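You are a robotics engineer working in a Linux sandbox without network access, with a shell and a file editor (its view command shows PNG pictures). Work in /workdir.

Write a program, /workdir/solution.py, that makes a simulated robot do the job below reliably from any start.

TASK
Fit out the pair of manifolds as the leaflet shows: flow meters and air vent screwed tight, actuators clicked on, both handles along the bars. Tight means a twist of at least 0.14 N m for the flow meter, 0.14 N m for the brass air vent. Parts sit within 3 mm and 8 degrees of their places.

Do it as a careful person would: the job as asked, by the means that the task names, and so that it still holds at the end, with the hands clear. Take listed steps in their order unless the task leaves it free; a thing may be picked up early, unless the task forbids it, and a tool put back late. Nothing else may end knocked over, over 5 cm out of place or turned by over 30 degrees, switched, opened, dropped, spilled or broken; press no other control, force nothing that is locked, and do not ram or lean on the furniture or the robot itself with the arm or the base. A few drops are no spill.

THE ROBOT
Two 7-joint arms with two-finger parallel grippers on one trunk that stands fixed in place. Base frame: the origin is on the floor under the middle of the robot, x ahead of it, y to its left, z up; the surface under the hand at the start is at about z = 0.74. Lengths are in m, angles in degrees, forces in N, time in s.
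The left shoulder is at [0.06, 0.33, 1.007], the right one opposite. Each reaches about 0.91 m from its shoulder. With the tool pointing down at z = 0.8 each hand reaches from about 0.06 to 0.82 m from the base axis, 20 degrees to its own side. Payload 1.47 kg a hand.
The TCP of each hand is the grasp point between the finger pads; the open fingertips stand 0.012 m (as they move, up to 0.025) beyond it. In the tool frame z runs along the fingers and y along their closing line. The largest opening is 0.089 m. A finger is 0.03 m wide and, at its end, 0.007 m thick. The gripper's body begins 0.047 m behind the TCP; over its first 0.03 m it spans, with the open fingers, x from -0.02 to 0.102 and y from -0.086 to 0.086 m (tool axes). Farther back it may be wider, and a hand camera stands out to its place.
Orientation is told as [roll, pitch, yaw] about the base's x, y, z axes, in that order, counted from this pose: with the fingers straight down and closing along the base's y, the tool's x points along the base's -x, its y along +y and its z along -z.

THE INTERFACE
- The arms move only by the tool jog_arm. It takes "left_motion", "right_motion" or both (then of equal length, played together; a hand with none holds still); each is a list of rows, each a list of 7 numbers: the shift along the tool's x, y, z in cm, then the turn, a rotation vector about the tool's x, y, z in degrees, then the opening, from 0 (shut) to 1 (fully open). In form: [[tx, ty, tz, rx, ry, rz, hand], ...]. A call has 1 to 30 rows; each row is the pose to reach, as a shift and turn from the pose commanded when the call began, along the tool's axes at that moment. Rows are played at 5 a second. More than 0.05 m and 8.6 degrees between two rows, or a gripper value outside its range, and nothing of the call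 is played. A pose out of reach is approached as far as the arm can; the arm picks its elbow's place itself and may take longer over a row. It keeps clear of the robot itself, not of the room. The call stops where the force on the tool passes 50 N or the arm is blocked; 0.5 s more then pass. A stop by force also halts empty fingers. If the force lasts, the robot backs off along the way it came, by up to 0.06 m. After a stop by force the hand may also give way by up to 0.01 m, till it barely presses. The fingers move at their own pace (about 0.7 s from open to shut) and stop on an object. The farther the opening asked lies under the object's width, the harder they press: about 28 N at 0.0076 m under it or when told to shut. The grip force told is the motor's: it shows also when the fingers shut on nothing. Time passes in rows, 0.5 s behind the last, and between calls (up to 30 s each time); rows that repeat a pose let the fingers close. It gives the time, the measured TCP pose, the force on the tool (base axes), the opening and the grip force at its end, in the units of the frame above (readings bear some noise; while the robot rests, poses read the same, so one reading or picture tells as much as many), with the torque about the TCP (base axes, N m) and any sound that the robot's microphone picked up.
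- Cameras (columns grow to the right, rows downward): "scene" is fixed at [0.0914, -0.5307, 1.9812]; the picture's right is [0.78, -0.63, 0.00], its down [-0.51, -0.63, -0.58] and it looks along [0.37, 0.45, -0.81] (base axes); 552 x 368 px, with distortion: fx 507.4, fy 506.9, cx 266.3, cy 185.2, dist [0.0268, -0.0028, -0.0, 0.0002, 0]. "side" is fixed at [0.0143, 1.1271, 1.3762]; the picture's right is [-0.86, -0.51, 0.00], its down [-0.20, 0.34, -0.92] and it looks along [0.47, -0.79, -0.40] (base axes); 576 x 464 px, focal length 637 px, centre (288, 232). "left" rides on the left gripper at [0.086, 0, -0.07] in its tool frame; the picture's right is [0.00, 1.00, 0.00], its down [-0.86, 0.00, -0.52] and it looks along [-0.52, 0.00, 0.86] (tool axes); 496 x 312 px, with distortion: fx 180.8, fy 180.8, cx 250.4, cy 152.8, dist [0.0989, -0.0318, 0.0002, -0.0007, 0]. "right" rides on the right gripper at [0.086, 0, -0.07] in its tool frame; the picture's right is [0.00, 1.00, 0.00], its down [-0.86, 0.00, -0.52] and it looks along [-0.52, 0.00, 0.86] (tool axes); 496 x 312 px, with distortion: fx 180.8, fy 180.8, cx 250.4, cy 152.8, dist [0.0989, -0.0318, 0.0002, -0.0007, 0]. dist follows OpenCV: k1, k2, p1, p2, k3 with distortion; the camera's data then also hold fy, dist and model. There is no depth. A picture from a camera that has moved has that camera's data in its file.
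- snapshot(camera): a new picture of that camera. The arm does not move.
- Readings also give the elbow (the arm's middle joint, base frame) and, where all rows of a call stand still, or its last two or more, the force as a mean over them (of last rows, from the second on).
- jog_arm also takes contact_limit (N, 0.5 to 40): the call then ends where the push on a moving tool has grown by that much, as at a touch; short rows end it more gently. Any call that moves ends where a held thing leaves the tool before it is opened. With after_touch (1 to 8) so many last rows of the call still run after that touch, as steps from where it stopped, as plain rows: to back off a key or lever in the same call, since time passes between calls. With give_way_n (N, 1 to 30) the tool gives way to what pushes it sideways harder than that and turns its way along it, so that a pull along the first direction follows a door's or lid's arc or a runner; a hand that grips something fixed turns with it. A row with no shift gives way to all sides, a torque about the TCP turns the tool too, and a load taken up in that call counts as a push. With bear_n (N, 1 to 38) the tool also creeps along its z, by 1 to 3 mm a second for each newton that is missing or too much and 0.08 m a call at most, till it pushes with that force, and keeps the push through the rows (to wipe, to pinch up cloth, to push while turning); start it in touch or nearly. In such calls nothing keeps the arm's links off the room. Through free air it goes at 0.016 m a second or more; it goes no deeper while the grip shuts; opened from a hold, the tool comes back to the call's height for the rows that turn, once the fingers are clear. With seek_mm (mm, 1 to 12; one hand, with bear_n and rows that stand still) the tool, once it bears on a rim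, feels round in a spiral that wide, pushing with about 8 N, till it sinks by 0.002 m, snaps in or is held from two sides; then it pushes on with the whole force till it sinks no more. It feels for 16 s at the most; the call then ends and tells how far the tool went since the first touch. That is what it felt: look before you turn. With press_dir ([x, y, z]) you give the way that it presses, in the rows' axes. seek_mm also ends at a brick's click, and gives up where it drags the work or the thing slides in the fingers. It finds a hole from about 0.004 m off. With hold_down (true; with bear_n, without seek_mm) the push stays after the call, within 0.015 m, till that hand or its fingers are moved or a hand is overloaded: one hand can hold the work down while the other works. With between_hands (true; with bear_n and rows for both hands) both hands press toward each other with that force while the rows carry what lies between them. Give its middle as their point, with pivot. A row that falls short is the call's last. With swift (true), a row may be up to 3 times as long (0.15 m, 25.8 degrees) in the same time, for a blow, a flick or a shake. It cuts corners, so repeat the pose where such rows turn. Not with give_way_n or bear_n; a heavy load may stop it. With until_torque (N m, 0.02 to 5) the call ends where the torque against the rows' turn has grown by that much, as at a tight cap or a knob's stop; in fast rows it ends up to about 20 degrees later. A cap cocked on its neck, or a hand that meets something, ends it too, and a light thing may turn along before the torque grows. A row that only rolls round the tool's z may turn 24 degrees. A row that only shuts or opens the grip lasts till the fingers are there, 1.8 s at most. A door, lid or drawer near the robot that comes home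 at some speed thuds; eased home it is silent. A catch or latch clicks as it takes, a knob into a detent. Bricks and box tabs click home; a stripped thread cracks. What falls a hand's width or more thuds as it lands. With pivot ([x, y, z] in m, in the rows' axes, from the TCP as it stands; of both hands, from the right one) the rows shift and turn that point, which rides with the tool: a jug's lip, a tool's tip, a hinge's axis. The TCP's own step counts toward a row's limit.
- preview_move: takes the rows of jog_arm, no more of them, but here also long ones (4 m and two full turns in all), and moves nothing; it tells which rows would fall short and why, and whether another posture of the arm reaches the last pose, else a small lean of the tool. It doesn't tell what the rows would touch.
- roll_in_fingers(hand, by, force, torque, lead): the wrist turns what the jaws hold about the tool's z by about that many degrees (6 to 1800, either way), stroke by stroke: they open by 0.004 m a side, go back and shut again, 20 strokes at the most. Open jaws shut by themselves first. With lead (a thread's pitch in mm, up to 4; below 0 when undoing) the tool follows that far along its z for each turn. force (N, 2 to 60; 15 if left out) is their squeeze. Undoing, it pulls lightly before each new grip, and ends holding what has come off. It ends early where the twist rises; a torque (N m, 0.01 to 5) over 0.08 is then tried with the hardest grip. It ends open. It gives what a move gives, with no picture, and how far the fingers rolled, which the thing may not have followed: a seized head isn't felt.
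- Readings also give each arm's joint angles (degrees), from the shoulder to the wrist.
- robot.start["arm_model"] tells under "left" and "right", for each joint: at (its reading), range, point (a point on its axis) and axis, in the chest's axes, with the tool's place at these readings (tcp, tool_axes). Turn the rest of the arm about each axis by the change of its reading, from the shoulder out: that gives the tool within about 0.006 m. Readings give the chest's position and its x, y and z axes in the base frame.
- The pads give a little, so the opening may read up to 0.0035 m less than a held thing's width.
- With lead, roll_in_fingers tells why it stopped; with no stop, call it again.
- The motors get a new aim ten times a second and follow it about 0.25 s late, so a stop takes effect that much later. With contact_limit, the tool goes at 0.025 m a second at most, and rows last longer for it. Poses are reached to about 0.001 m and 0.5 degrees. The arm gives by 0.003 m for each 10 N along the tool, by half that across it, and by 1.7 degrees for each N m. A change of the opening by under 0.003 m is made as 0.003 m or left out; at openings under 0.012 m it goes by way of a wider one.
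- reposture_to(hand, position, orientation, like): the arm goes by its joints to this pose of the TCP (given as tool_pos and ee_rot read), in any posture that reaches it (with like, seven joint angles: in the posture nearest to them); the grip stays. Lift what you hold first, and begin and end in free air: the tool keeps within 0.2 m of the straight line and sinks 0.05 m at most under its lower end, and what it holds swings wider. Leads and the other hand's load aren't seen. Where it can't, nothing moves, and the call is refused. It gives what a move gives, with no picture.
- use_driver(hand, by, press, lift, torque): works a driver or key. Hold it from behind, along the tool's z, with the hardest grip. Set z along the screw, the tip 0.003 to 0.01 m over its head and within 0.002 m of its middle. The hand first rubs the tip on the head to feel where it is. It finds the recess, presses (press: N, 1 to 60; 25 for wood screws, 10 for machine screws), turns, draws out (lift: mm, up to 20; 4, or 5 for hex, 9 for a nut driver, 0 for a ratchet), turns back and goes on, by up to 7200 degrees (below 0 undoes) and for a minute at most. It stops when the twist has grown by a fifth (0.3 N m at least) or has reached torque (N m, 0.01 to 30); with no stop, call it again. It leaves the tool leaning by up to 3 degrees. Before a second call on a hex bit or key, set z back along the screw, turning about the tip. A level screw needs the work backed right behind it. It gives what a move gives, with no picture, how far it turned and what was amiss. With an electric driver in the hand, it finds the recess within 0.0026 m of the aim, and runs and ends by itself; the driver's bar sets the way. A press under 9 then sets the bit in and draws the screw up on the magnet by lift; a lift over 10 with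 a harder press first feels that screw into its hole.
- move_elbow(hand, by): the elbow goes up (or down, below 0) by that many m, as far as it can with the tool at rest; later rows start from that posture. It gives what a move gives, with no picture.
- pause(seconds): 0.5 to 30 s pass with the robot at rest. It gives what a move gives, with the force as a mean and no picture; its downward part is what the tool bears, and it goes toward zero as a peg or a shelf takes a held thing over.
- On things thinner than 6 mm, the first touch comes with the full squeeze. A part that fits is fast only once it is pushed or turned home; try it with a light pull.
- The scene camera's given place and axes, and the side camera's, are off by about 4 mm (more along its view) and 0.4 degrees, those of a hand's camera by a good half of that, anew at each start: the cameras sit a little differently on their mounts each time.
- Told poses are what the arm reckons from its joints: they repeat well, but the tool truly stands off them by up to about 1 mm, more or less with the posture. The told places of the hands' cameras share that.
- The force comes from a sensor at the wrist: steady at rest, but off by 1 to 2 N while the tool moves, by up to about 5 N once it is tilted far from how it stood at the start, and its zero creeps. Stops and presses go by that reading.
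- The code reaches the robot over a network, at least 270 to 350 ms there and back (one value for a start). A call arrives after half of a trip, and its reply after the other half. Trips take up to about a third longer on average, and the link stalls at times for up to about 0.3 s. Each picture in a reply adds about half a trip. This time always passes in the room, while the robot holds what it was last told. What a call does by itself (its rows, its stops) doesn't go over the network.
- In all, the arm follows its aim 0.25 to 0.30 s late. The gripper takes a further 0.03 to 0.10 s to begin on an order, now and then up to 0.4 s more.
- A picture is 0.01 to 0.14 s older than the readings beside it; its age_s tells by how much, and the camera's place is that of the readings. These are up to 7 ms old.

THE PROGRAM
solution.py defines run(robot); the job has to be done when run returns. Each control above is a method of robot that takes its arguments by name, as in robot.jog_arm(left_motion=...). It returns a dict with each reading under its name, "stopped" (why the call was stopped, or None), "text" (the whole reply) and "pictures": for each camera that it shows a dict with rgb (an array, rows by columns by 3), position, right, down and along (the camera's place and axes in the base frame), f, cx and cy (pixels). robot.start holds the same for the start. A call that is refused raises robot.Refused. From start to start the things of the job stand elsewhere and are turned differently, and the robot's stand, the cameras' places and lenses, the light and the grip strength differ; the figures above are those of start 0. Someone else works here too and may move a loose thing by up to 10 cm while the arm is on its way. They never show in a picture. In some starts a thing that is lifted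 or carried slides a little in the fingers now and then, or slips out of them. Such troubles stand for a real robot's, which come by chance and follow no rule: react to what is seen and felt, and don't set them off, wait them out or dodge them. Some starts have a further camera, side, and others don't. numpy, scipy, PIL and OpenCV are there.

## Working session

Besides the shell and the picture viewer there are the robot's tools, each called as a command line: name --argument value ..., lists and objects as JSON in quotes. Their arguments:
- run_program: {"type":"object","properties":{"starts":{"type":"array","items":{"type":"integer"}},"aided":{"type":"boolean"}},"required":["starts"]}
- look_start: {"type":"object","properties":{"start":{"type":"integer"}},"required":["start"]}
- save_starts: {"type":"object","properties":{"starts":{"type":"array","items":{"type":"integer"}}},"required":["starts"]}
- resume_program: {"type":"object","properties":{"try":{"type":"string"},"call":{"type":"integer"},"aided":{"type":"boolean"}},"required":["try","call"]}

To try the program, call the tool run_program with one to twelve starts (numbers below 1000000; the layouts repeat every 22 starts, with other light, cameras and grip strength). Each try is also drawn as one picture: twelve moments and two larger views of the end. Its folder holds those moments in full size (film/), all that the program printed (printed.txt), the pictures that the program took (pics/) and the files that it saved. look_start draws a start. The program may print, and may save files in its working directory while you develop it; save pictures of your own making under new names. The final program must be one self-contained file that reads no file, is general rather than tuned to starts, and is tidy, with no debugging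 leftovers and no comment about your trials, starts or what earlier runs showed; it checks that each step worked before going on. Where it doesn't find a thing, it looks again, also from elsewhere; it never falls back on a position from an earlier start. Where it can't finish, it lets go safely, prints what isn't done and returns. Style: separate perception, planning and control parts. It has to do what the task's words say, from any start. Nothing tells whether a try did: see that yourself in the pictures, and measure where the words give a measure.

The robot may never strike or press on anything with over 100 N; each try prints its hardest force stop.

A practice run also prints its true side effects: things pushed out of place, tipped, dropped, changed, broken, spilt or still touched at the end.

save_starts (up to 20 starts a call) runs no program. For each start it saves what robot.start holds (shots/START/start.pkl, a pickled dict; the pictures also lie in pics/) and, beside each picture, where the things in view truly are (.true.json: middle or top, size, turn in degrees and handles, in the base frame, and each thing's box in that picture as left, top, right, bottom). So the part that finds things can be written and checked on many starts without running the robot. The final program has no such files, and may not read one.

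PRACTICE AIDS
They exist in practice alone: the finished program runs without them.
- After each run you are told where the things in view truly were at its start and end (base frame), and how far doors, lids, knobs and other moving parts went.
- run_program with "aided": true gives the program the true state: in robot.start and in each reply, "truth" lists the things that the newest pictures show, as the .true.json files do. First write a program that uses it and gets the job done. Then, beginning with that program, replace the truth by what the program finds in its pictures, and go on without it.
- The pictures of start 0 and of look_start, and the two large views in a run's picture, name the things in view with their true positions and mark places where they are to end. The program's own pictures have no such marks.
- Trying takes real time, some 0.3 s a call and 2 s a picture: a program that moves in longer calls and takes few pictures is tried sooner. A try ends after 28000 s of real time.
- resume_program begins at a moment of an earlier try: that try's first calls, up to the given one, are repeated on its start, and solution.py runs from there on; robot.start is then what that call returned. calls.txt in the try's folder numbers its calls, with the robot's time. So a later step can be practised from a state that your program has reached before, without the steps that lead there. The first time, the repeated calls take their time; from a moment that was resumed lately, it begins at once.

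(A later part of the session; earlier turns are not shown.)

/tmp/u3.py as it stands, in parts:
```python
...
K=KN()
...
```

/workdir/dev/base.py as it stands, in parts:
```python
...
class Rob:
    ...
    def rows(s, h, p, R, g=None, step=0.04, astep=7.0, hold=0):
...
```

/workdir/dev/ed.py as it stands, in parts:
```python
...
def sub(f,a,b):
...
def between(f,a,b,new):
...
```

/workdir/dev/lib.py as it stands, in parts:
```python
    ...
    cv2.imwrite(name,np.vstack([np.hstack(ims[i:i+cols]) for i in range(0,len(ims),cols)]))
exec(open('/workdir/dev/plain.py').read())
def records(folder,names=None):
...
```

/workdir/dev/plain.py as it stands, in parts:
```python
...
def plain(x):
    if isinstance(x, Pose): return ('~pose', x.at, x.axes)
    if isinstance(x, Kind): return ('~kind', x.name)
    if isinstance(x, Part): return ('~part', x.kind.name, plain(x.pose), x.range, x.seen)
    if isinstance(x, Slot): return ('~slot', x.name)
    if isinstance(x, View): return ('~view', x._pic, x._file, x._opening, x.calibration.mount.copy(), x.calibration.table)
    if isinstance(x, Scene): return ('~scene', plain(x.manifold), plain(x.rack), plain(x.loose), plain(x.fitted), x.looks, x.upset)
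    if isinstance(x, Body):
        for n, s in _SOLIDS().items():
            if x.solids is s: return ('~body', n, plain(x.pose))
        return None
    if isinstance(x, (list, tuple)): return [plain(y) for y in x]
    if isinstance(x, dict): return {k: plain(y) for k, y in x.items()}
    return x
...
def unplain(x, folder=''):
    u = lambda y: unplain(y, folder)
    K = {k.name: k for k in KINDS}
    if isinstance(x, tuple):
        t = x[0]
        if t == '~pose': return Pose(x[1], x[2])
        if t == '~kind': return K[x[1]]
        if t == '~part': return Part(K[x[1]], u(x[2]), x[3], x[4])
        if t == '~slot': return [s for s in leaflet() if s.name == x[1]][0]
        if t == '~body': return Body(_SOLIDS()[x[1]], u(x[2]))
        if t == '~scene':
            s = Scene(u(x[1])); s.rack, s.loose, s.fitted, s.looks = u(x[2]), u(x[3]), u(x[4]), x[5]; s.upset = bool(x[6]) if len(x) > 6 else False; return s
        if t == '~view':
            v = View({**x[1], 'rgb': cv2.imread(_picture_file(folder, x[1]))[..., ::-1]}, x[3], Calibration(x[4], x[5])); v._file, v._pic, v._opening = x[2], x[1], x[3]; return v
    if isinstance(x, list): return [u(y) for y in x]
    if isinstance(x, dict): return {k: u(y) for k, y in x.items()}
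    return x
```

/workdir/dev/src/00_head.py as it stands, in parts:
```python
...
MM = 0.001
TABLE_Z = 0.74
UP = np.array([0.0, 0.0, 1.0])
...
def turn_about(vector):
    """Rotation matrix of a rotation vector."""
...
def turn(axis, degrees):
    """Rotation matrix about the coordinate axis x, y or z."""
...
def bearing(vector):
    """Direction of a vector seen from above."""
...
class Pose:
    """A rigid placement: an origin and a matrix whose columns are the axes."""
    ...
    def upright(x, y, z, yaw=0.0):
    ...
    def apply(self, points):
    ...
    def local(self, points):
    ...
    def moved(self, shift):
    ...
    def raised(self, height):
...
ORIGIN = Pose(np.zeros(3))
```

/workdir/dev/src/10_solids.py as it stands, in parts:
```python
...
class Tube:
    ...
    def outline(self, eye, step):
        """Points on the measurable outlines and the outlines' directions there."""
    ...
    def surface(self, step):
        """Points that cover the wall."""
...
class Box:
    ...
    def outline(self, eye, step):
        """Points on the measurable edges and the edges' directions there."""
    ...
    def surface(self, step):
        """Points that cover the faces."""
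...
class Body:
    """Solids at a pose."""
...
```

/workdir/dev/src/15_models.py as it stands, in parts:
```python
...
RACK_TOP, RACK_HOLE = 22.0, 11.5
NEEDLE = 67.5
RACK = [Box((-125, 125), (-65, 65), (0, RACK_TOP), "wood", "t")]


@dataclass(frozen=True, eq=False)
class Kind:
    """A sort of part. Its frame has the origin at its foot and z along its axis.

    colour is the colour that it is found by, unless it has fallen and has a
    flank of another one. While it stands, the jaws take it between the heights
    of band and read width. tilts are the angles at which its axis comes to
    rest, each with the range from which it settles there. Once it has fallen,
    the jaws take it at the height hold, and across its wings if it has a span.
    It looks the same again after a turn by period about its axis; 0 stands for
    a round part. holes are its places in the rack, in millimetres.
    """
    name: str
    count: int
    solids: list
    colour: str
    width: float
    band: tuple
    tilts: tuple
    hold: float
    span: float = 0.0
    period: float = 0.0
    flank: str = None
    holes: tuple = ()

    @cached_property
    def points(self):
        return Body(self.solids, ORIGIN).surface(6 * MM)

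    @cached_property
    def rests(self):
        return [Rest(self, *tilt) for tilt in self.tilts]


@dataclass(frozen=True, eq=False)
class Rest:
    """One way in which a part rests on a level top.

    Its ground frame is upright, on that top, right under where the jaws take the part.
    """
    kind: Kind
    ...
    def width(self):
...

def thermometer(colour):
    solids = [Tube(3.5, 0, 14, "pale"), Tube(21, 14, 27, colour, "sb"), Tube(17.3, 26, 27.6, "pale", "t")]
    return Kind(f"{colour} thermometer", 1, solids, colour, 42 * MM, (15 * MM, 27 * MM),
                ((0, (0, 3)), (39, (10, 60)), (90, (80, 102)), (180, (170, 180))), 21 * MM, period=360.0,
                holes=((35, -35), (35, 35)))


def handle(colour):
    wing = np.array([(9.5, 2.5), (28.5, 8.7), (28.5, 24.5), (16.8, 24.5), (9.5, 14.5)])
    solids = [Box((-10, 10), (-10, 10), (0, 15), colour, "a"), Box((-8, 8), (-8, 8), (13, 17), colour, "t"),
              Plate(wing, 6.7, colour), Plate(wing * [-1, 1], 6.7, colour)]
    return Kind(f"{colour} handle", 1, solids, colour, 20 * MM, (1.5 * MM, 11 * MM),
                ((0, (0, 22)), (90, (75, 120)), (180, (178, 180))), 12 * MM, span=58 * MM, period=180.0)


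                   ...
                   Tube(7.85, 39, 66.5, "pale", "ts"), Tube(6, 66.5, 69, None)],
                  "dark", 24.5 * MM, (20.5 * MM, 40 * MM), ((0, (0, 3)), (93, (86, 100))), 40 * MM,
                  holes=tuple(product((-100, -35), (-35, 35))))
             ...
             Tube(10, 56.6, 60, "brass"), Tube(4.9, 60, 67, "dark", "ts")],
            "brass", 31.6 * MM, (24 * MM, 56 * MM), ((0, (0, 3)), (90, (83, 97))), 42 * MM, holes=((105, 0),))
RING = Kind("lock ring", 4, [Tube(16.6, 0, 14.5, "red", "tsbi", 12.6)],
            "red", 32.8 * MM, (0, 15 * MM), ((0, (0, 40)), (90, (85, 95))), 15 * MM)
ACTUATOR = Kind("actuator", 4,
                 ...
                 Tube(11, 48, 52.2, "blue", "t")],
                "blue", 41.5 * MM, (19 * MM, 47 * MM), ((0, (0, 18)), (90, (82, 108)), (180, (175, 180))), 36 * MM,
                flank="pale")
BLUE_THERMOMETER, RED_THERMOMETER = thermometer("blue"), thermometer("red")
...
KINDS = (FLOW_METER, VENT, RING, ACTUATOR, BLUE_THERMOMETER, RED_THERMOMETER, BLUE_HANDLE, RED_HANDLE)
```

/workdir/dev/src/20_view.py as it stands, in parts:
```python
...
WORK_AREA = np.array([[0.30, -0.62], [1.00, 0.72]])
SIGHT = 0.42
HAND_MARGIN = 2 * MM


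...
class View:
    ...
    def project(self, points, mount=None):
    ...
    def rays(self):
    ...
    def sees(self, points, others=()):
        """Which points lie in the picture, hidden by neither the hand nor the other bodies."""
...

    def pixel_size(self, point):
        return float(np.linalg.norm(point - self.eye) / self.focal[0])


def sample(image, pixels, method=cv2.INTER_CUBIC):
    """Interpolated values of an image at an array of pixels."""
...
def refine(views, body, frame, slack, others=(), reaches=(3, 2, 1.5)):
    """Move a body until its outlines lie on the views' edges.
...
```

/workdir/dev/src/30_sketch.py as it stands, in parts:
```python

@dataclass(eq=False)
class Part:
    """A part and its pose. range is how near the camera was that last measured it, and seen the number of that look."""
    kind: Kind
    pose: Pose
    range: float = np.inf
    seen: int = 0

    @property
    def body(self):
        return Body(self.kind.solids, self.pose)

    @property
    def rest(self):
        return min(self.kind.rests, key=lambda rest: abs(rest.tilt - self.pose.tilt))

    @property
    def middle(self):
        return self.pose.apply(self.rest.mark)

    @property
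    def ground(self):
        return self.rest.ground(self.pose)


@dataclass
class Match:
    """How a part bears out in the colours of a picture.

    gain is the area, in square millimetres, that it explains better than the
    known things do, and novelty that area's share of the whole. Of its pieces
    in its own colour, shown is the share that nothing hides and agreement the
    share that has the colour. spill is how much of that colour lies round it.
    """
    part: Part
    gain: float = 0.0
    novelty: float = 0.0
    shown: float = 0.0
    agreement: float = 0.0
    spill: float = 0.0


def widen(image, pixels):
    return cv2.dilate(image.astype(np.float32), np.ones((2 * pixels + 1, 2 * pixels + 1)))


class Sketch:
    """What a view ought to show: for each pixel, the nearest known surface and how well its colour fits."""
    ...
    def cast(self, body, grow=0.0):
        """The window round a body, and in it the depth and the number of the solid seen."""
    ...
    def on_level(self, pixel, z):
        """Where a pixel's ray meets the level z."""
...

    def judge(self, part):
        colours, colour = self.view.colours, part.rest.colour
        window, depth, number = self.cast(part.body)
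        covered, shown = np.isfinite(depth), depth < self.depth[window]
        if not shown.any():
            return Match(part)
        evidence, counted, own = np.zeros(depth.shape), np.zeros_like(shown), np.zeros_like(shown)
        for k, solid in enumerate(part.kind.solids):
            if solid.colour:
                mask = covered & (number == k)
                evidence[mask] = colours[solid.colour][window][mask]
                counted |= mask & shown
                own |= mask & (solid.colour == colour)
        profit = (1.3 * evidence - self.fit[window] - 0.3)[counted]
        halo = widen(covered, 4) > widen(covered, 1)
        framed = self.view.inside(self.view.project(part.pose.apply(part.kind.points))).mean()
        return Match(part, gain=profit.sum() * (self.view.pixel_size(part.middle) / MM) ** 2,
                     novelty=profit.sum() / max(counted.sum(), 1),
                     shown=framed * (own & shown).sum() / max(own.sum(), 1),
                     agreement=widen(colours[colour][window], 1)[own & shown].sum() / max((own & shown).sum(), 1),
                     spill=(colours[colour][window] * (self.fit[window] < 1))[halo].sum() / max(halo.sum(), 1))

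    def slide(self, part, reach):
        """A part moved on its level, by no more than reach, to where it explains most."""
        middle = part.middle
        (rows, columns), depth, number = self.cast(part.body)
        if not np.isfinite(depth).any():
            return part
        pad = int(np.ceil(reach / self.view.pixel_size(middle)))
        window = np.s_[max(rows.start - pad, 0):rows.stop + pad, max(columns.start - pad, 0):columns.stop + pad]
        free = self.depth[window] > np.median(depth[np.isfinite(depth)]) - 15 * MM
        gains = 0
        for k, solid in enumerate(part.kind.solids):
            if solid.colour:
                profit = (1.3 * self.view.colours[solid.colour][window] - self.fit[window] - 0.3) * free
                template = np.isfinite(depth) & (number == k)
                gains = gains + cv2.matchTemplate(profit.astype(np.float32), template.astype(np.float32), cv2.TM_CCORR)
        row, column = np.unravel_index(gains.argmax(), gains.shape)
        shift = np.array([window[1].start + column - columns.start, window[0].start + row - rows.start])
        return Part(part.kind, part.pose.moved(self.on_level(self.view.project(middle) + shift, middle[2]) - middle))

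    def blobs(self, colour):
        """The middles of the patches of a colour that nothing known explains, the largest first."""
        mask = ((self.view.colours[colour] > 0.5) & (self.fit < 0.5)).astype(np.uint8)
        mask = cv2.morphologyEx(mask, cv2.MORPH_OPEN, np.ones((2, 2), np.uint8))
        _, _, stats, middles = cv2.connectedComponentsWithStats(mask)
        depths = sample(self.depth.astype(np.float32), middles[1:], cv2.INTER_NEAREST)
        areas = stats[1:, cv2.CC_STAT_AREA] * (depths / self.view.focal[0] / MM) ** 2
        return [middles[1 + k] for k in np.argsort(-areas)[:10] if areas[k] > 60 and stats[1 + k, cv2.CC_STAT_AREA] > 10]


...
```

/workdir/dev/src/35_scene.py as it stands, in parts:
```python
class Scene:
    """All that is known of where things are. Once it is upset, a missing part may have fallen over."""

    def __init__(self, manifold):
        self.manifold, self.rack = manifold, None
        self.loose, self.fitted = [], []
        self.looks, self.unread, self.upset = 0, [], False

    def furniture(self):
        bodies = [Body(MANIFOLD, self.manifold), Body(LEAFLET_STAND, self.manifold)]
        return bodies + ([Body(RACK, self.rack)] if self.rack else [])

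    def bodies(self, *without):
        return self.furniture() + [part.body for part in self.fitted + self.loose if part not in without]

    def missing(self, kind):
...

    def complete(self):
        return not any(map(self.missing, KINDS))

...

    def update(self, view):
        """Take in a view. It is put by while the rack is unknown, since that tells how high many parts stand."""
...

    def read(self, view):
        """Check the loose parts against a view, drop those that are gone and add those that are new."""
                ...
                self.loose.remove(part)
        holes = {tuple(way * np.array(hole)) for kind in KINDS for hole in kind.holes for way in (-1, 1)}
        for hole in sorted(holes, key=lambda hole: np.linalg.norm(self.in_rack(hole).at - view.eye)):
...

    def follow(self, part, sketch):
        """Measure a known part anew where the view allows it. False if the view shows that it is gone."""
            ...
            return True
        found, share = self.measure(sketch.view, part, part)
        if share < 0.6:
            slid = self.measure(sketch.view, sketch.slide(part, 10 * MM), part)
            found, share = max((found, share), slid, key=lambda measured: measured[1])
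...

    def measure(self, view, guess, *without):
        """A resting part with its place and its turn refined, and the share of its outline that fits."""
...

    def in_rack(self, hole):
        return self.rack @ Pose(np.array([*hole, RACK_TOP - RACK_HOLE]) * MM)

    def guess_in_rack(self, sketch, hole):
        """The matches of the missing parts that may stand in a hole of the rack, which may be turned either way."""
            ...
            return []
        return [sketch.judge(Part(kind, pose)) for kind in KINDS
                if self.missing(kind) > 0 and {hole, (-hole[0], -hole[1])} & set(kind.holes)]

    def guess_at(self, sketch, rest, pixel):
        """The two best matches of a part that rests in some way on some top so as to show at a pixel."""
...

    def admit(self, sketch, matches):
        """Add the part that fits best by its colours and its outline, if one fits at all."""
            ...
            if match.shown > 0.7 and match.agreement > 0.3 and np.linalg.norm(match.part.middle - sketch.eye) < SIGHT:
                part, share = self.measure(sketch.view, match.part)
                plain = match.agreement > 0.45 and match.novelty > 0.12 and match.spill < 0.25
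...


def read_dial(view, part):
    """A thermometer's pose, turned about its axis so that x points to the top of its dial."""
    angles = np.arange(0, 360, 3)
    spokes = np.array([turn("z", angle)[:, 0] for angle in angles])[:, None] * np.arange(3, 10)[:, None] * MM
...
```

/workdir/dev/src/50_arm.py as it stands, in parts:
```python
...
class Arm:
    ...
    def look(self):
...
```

```bash
cd /workdir; python - <<'E'
exec(open('dev/ed.py').read())
# ---- models
between('15_models.py','@dataclass(frozen=True, eq=False)\nclass Kind:','def thermometer(colour):','''@dataclass(frozen=True, eq=False)
class Kind:
    """A sort of part. Its frame has the origin at its foot and z along its axis.

    colour is the colour that it is found by, unless it has fallen and has a
    flank of another one. While it stands, the jaws take it between the heights
    of band and read width. tilts are the angles at which its axis comes to
    rest, and from a tilt up to steady it rights itself. Once it has fallen,
    the jaws take it at the height hold, and across its wings if it has a span.
    It looks the same again after a turn by period about its axis; 0 stands for
    a round part. holes are its places in the rack, in millimetres.
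    """
    name: str
    count: int
    solids: list
    colour: str
    width: float
    band: tuple
    tilts: tuple
    steady: float
    hold: float
    span: float = 0.0
    period: float = 0.0
    flank: str = None
    holes: tuple = ()

    @cached_property
    def points(self):
        return Body(self.solids, ORIGIN).surface(6 * MM)

    @cached_property
    def centre(self):
        return UP * self.points[:, 2].max() / 2

    @cached_property
    def rests(self):
        return [Rest(self, tilt) for tilt in self.tilts]

    def settles(self, tilt):
        """The tilt at which the part comes to rest when it is let go at a tilt."""
        return 0 if tilt <= self.steady else min(self.tilts[1:], key=lambda rest: abs(rest - tilt))


@dataclass(frozen=True, eq=False)
class Rest:
    """One way in which a part rests on a level top.

    Its ground frame is upright, on that top, right under where the jaws take the part.
    """
    kind: Kind
    tilt: float

    @cached_property
    def pose(self):
        """The part's pose in the ground frame."""
        axes = turn("y", self.tilt) @ turn("z", 90 * bool(self.tilt and self.kind.span))
        return Pose(-np.array([axes[0, 2] * self.kind.hold, 0, (self.kind.points @ axes[2]).min()]), axes)

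    @property
    def colour(self):
        return self.kind.flank if self.tilt and self.kind.flank else self.kind.colour

    @cached_property
    def mark(self):
        """The middle of the part's largest piece in that colour."""
        return max((s for s in self.kind.solids if s.colour == self.colour), key=lambda s: s.half.prod()).pose.at

    @property
    def round(self):
        """Whether the jaws can take the part from every side."""
        return self.tilt in (0, 180) and not self.kind.span

    def ground(self, pose):
        """The ground frame of a part at a pose."""
        pointer = 0 if self.tilt in (0, 180) else 2
        axes = turn("z", bearing(pose.axes[:, pointer]) - bearing(self.pose.axes[:, pointer]))
        return Pose(pose.apply(UP * self.kind.hold) - axes @ self.pose.apply(UP * self.kind.hold), axes)


''')
sub('15_models.py','''(15 * MM, 27 * MM),
                ((0, (0, 3)), (39, (10, 60)), (90, (80, 102)), (180, (170, 180))), 21 * MM, period=360.0,
                holes=((35, -35), (35, 35)))''','''(15 * MM, 27 * MM), (0, 39, 90, 180), 3, 21 * MM,
                period=360.0, holes=((35, -35), (35, 35)))''')
sub('15_models.py','''(1.5 * MM, 11 * MM),
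                ((0, (0, 22)), (90, (75, 120)), (180, (178, 180))), 12 * MM, span=58 * MM, period=180.0)''','''(1.5 * MM, 11 * MM), (0, 90, 123, 180), 30, 12 * MM,
                span=58 * MM, period=180.0)''')
sub('15_models.py','((0, (0, 3)), (93, (86, 100))), 40 * MM','(0, 93), 3, 40 * MM')
sub('15_models.py','((0, (0, 3)), (90, (83, 97))), 42 * MM','(0, 90), 3, 42 * MM')
sub('15_models.py','((0, (0, 40)), (90, (85, 95))), 15 * MM','(0, 90), 45, 15 * MM')
sub('15_models.py','''((0, (0, 18)), (90, (82, 108)), (180, (175, 180))), 36 * MM,
                flank="pale")''','''(0, 90, 180), 18, 36 * MM, flank="pale")''')

# ---- view
sub('20_view.py','''    def pixel_size(self, point):''','''    def shows(self, body, others):
        """Whether enough of a body's outline lies in sight to measure by."""
        return self.sees(body.pose.apply(body.outline(self.eye, 2 * MM)[0]), others).sum() > 25

    def pixel_size(self, point):''')

# ---- sketch
between('30_sketch.py','@dataclass(eq=False)\nclass Part:','@dataclass\nclass Match:','''@dataclass(eq=False)
class Part:
    """A part and its pose.

    range is how near the camera was that last measured it, and seen the number
    of that look. A stray is a part that had to be searched for.
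    """
    kind: Kind
    pose: Pose
    range: float = np.inf
    seen: int = 0
    stray: bool = False

    @property
    def body(self):
        return Body(self.kind.solids, self.pose)

    @property
    def rest(self):
        return min(self.kind.rests, key=lambda rest: abs(rest.tilt - self.pose.tilt))

    @property
    def middle(self):
        return self.pose.apply(self.rest.mark)

    @property
    def centre(self):
        return self.pose.apply(self.kind.centre)

    @property
    def ground(self):
        return self.rest.ground(self.pose)

    @property
    def settled(self):
        """Whether the part lies in one of its rests, and does not lean on something."""
        agreement = np.abs(((self.ground @ self.rest.pose).axes * self.pose.axes).sum(0))
        return agreement[0 if self.kind.span else 2::2].min() > np.cos(np.radians(7))


''')
between('30_sketch.py','    def slide(self, part, reach):','    def blobs(self, colour):','''    def gains(self, part, shifts):
        """The gain of a part after each of some small shifts."""
        (rows, columns), depth, number = self.cast(part.body)
        covered = np.isfinite(depth)
        if not covered.any():
            return np.zeros(len(shifts))
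        moves = self.view.project(part.centre + shifts) - self.view.project(part.centre)
        pad = int(np.ceil(np.abs(moves).max()))
        window = np.s_[max(rows.start - pad, 0):rows.stop + pad, max(columns.start - pad, 0):columns.stop + pad]
        free = self.depth[window] > np.median(depth[covered]) - 15 * MM
        colours, gains = np.array([solid.colour or "" for solid in part.kind.solids]), 0
        for colour in set(colours) - {""}:
            profit = (1.3 * self.view.colours[colour][window] - self.fit[window] - 0.3) * free
            template = covered & (colours == colour)[number]
            gains = gains + cv2.matchTemplate(profit.astype(np.float32), template.astype(np.float32), cv2.TM_CCORR)
        corner = np.array([columns.start - window[1].start, rows.start - window[0].start])
        return sample(gains, corner + moves, cv2.INTER_LINEAR) * (self.view.pixel_size(part.centre) / MM) ** 2

    def slide(self, part, reach):
        """A part moved on its level, by no more than reach, to where it explains most."""
        shifts = LATTICE[LATTICE[:, 2] == 0] * reach
        return Part(part.kind, part.pose.moved(shifts[self.gains(part, shifts).argmax()]))

''')
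sub('30_sketch.py','''def widen(image, pixels):''','''LATTICE = np.array(sorted(product(range(-7, 8), repeat=3), key=np.linalg.norm)) / 7


def widen(image, pixels):''')

# ---- scene
sub('35_scene.py','''    """All that is known of where things are. Once it is upset, a missing part may have fallen over."""
''','''    """All that is known of where things are.

    Once it is upset, a missing part may lie anyhow and anywhere. checked are
    the places that have been looked at closely for such a part.
    """
''')
sub('35_scene.py','''self.looks, self.unread, self.upset = 0, [], False''','''self.looks, self.unread = 0, []
        self.upset, self.checked = False, []''')
between('35_scene.py','    def complete(self):','    def update(self, view):','''    def lacking(self):
        return [kind for kind in KINDS if self.missing(kind) > 0]

''')
between('35_scene.py','        holes = {tuple(way','    def follow(self, part, sketch):','''        if not self.upset:
            self.discover(sketch)

    def discover(self, sketch):
        """Add the parts that stand in the rack or on the table."""
        holes = {tuple(way * np.array(hole)) for kind in KINDS for hole in kind.holes for way in (-1, 1)}
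        for hole in sorted(holes, key=lambda hole: np.linalg.norm(self.in_rack(hole).at - sketch.eye)):
            self.admit(sketch, self.guess_in_rack(sketch, hole))
        for colour in ("blue", "red") * 2:
            kinds = [kind for kind in KINDS if kind.colour == colour and not kind.holes]
            for pixel in sketch.blobs(colour):
                self.admit(sketch, [match for kind in kinds for match in guess_on_table(sketch, kind, pixel)])

''')
sub('35_scene.py','''found, share = self.measure(sketch.view, part, part)
        if share < 0.6:
            slid = self.measure(sketch.view, sketch.slide(part, 10 * MM), part)''','''found, share = self.measure([sketch.view], part, part)
        if share < 0.6:
            slid = self.measure([sketch.view], sketch.slide(part, 10 * MM), part)''')
between('35_scene.py','    def measure(self, view, guess, *without):','    def in_rack(self, hole):','''    def measure(self, views, guess, *without):
        """A resting part with its place and its turn refined, and the share of its outline that fits."""
        slack = (4, 4, 0.1, 0.1, 0.1, 0.1 if guess.rest.round else 8)
        pose, share = refine(views, guess.body, Pose(guess.middle), slack, self.bodies(*without))
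        part = Part(guess.kind, pose, np.linalg.norm(guess.middle - views[0].eye), self.looks)
        part.pose = read_dial(views, part)
        return part, share

''')
sub('35_scene.py','''        return [sketch.judge(Part(kind, pose)) for kind in KINDS
                if self.missing(kind) > 0 and {hole, (-hole[0], -hole[1])} & set(kind.holes)]''','''        return [sketch.judge(Part(kind, pose)) for kind in self.lacking() if {hole, (-hole[0], -hole[1])} & set(kind.holes)]''')
between('35_scene.py','    def guess_at(self, sketch, rest, pixel):','    def admit(self, sketch, matches):','')
sub('35_scene.py','self.measure(sketch.view, match.part)','self.measure([sketch.view], match.part)')
between('35_scene.py','\n\ndef read_dial(view, part):',None,'''
    def leads(self, view):
        """The places at which a view shows something like a missing part, the likeliest first."""
        sketch, fits = Sketch(view, self.bodies()), []
        for kind in self.lacking():
            for pixel in (pixel for colour in {kind.colour, kind.flank or kind.colour} for pixel in sketch.blobs(colour)):
                place = sketch.before(pixel, 15 * MM)
                if np.linalg.norm(place - sketch.eye) < SIGHT:
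                    fits.append(fit_colours([sketch], kind, place, attitudes(kind, 45), 20 * MM)[0])
        return [part.centre for gain, part in sorted(fits, key=lambda fit: -fit[0]) if gain > LEAST_GAIN]

    def locate(self, views, place):
        """Add the missing part that several views show near a place, however it lies, if they show one."""
        others = self.bodies()
        sketches, options = [Sketch(view, others) for view in views], []
        for gain, guess in (fit for kind in self.lacking() for fit in fit_pose(sketches, kind, place)):
            if gain > LEAST_GAIN * len(views):
                pose, share = refine(views, guess.body, Pose(guess.centre), (2, 2, 2, 6, 6, 6), others)
                options.append((share, gain, Part(guess.kind, pose)))
        share, _, part = max(options, key=lambda option: option[0] * option[1] ** 0.5, default=(0, 0, None))
        if share < 0.5:
            self.checked.append(place)
            return
        if part.settled:
            drop = part.ground.at[2] - TABLE_Z
            part.pose = part.ground.raised(-drop if drop < 3 * MM else 0) @ part.rest.pose
            part, _ = self.measure(views, part)
        self.loose.append(replace(part, stray=True))


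def guess_on_table(sketch, kind, pixel):
    """The two best matches of a part that stands on the table so as to show at a pixel."""
    mark = kind.rests[0].mark
    middle = sketch.on_level(pixel, TABLE_Z + mark[2])
    if np.linalg.norm(middle - sketch.eye) > SIGHT:
        return []
    parts = [Part(kind, Pose(middle - mark, turn("z", yaw))) for yaw in range(0, 180 if kind.span else 1, 15)]
    matches = [sketch.judge(sketch.slide(sketch.slide(part, 20 * MM), 5 * MM)) for part in parts]
    return sorted(matches, key=lambda match: -match.gain)[:2]


@lru_cache(maxsize=None)
def attitudes(kind, step):
    """Rotations, about so many degrees apart, that show a part in all the ways in which it may lie."""
    return [turn("z", yaw) @ turn("y", tilt) @ turn("z", roll)
            for tilt in range(0, min(max(kind.tilts) + 40, 180) + 1, step)
            for yaw in np.linspace(0, 360, max(1, round(360 / step * np.sin(np.radians(tilt)))), endpoint=False)
            for roll in range(0, 180 if kind.span else 1, max(step, 30))]


def fit_colours(sketches, kind, centre, rotations, reach):
    """For some rotations, a part where it explains most within reach of a centre, each with its gain, the best first."""
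    fits = []
    for axes in rotations:
        part = Part(kind, Pose(centre - axes @ kind.centre, axes))
        lowest = part.pose.apply(kind.points)[:, 2].min()
        shifts = LATTICE * reach + UP * max(0.0, TABLE_Z - lowest)
        shifts = shifts[lowest + shifts[:, 2] > TABLE_Z - 3 * MM]
        gains = sum(sketch.gains(part, shifts) for sketch in sketches)
        fits.append((gains.max(), Part(kind, part.pose.moved(shifts[gains.argmax()]))))
    return sorted(fits, key=lambda fit: -fit[0])


def fit_pose(sketches, kind, place):
    """The poses near a place that explain the colours of several views best, each as a gain and a part."""
    fits = fit_colours(sketches, kind, place, attitudes(kind, 18), 28 * MM)[:10]
    for degrees, reach in ((9, 6 * MM), (4, 3 * MM)):
        nudges = [turn_about(np.multiply(way, degrees)) for way in product((0, -1, 1), (0, -1, 1), (0, -1, 1)[:3 if kind.span else 1])]
        fits = [fit_colours(sketches, kind, part.centre, [part.pose.axes @ nudge for nudge in nudges], reach)[0]
                for _, part in fits]
    return fits


def read_dial(views, part):
    """A part's pose. If it has a dial that a view faces, it is turned about its axis so that x points to the dial's top."""
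    def facing(view):
        sight = part.pose.local(view.eye) - UP * DIAL_HEIGHT
        return sight[2] / np.linalg.norm(sight)

    view = max(views, key=facing)
    if part.kind.period != 360 or facing(view) < 0.4:
        return part.pose
    angles = np.arange(0, 360, 3)
    spokes = np.array([turn("z", angle)[:, 0] for angle in angles])[:, None] * np.arange(3, 10)[:, None] * MM
    shades = sample(view.image, view.project(part.pose.apply(spokes + UP * DIAL_HEIGHT))).mean(1)
    other = 0 if part.kind.colour == "blue" else 2
    darkness = -cv2.GaussianBlur(np.tile(shades[:, [1, other]].mean(1), 3)[None], (0, 0), 1.5)[0, len(angles):-len(angles)]
    return part.pose @ Pose.upright(0, 0, 0, angles[darkness.argmax()] - NEEDLE)
''')
sub('15_models.py','NEEDLE = 67.5\n','NEEDLE, DIAL_HEIGHT = 67.5, 27.6 * MM\n')
sub('20_view.py','SIGHT = 0.42\n','SIGHT = 0.42\nLEAST_GAIN = 80\n')
sub('30_sketch.py','''    def judge(self, part):''','''    def before(self, pixel, distance):
        """The point on a pixel's ray that lies a distance in front of what is known there."""
        column, row = np.round(pixel).astype(int)
        ray = self.rays[row, column]
        return self.eye + ray * (self.depth[row, column] - distance / np.linalg.norm(ray))

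    def judge(self, part):''')
s=open('dev/plain.py').read()
s=s.replace("plain(x.pose), x.range, x.seen)","plain(x.pose), x.range, x.seen, x.stray)").replace("Part(K[x[1]], u(x[2]), x[3], x[4])","Part(K[x[1]], u(x[2]), *x[3:])")
open('dev/plain.py','w').write(s)
E
export OMP_NUM_THREADS=1; python /tmp/u3.py
```

```text
023_start22 {} [] 4.3s
023_start23 {'actuator': 1} [] 4.8s
023_start24 {} [] 4.8s
023_start27 {} [] 4.5s
023_start36 {} [] 4.5s
023_start38 {} [] 3.8s
023_start40 {'flow meter': 2, 'actuator': 1} [] 3.6s
023_start42 {} [] 4.1s
```

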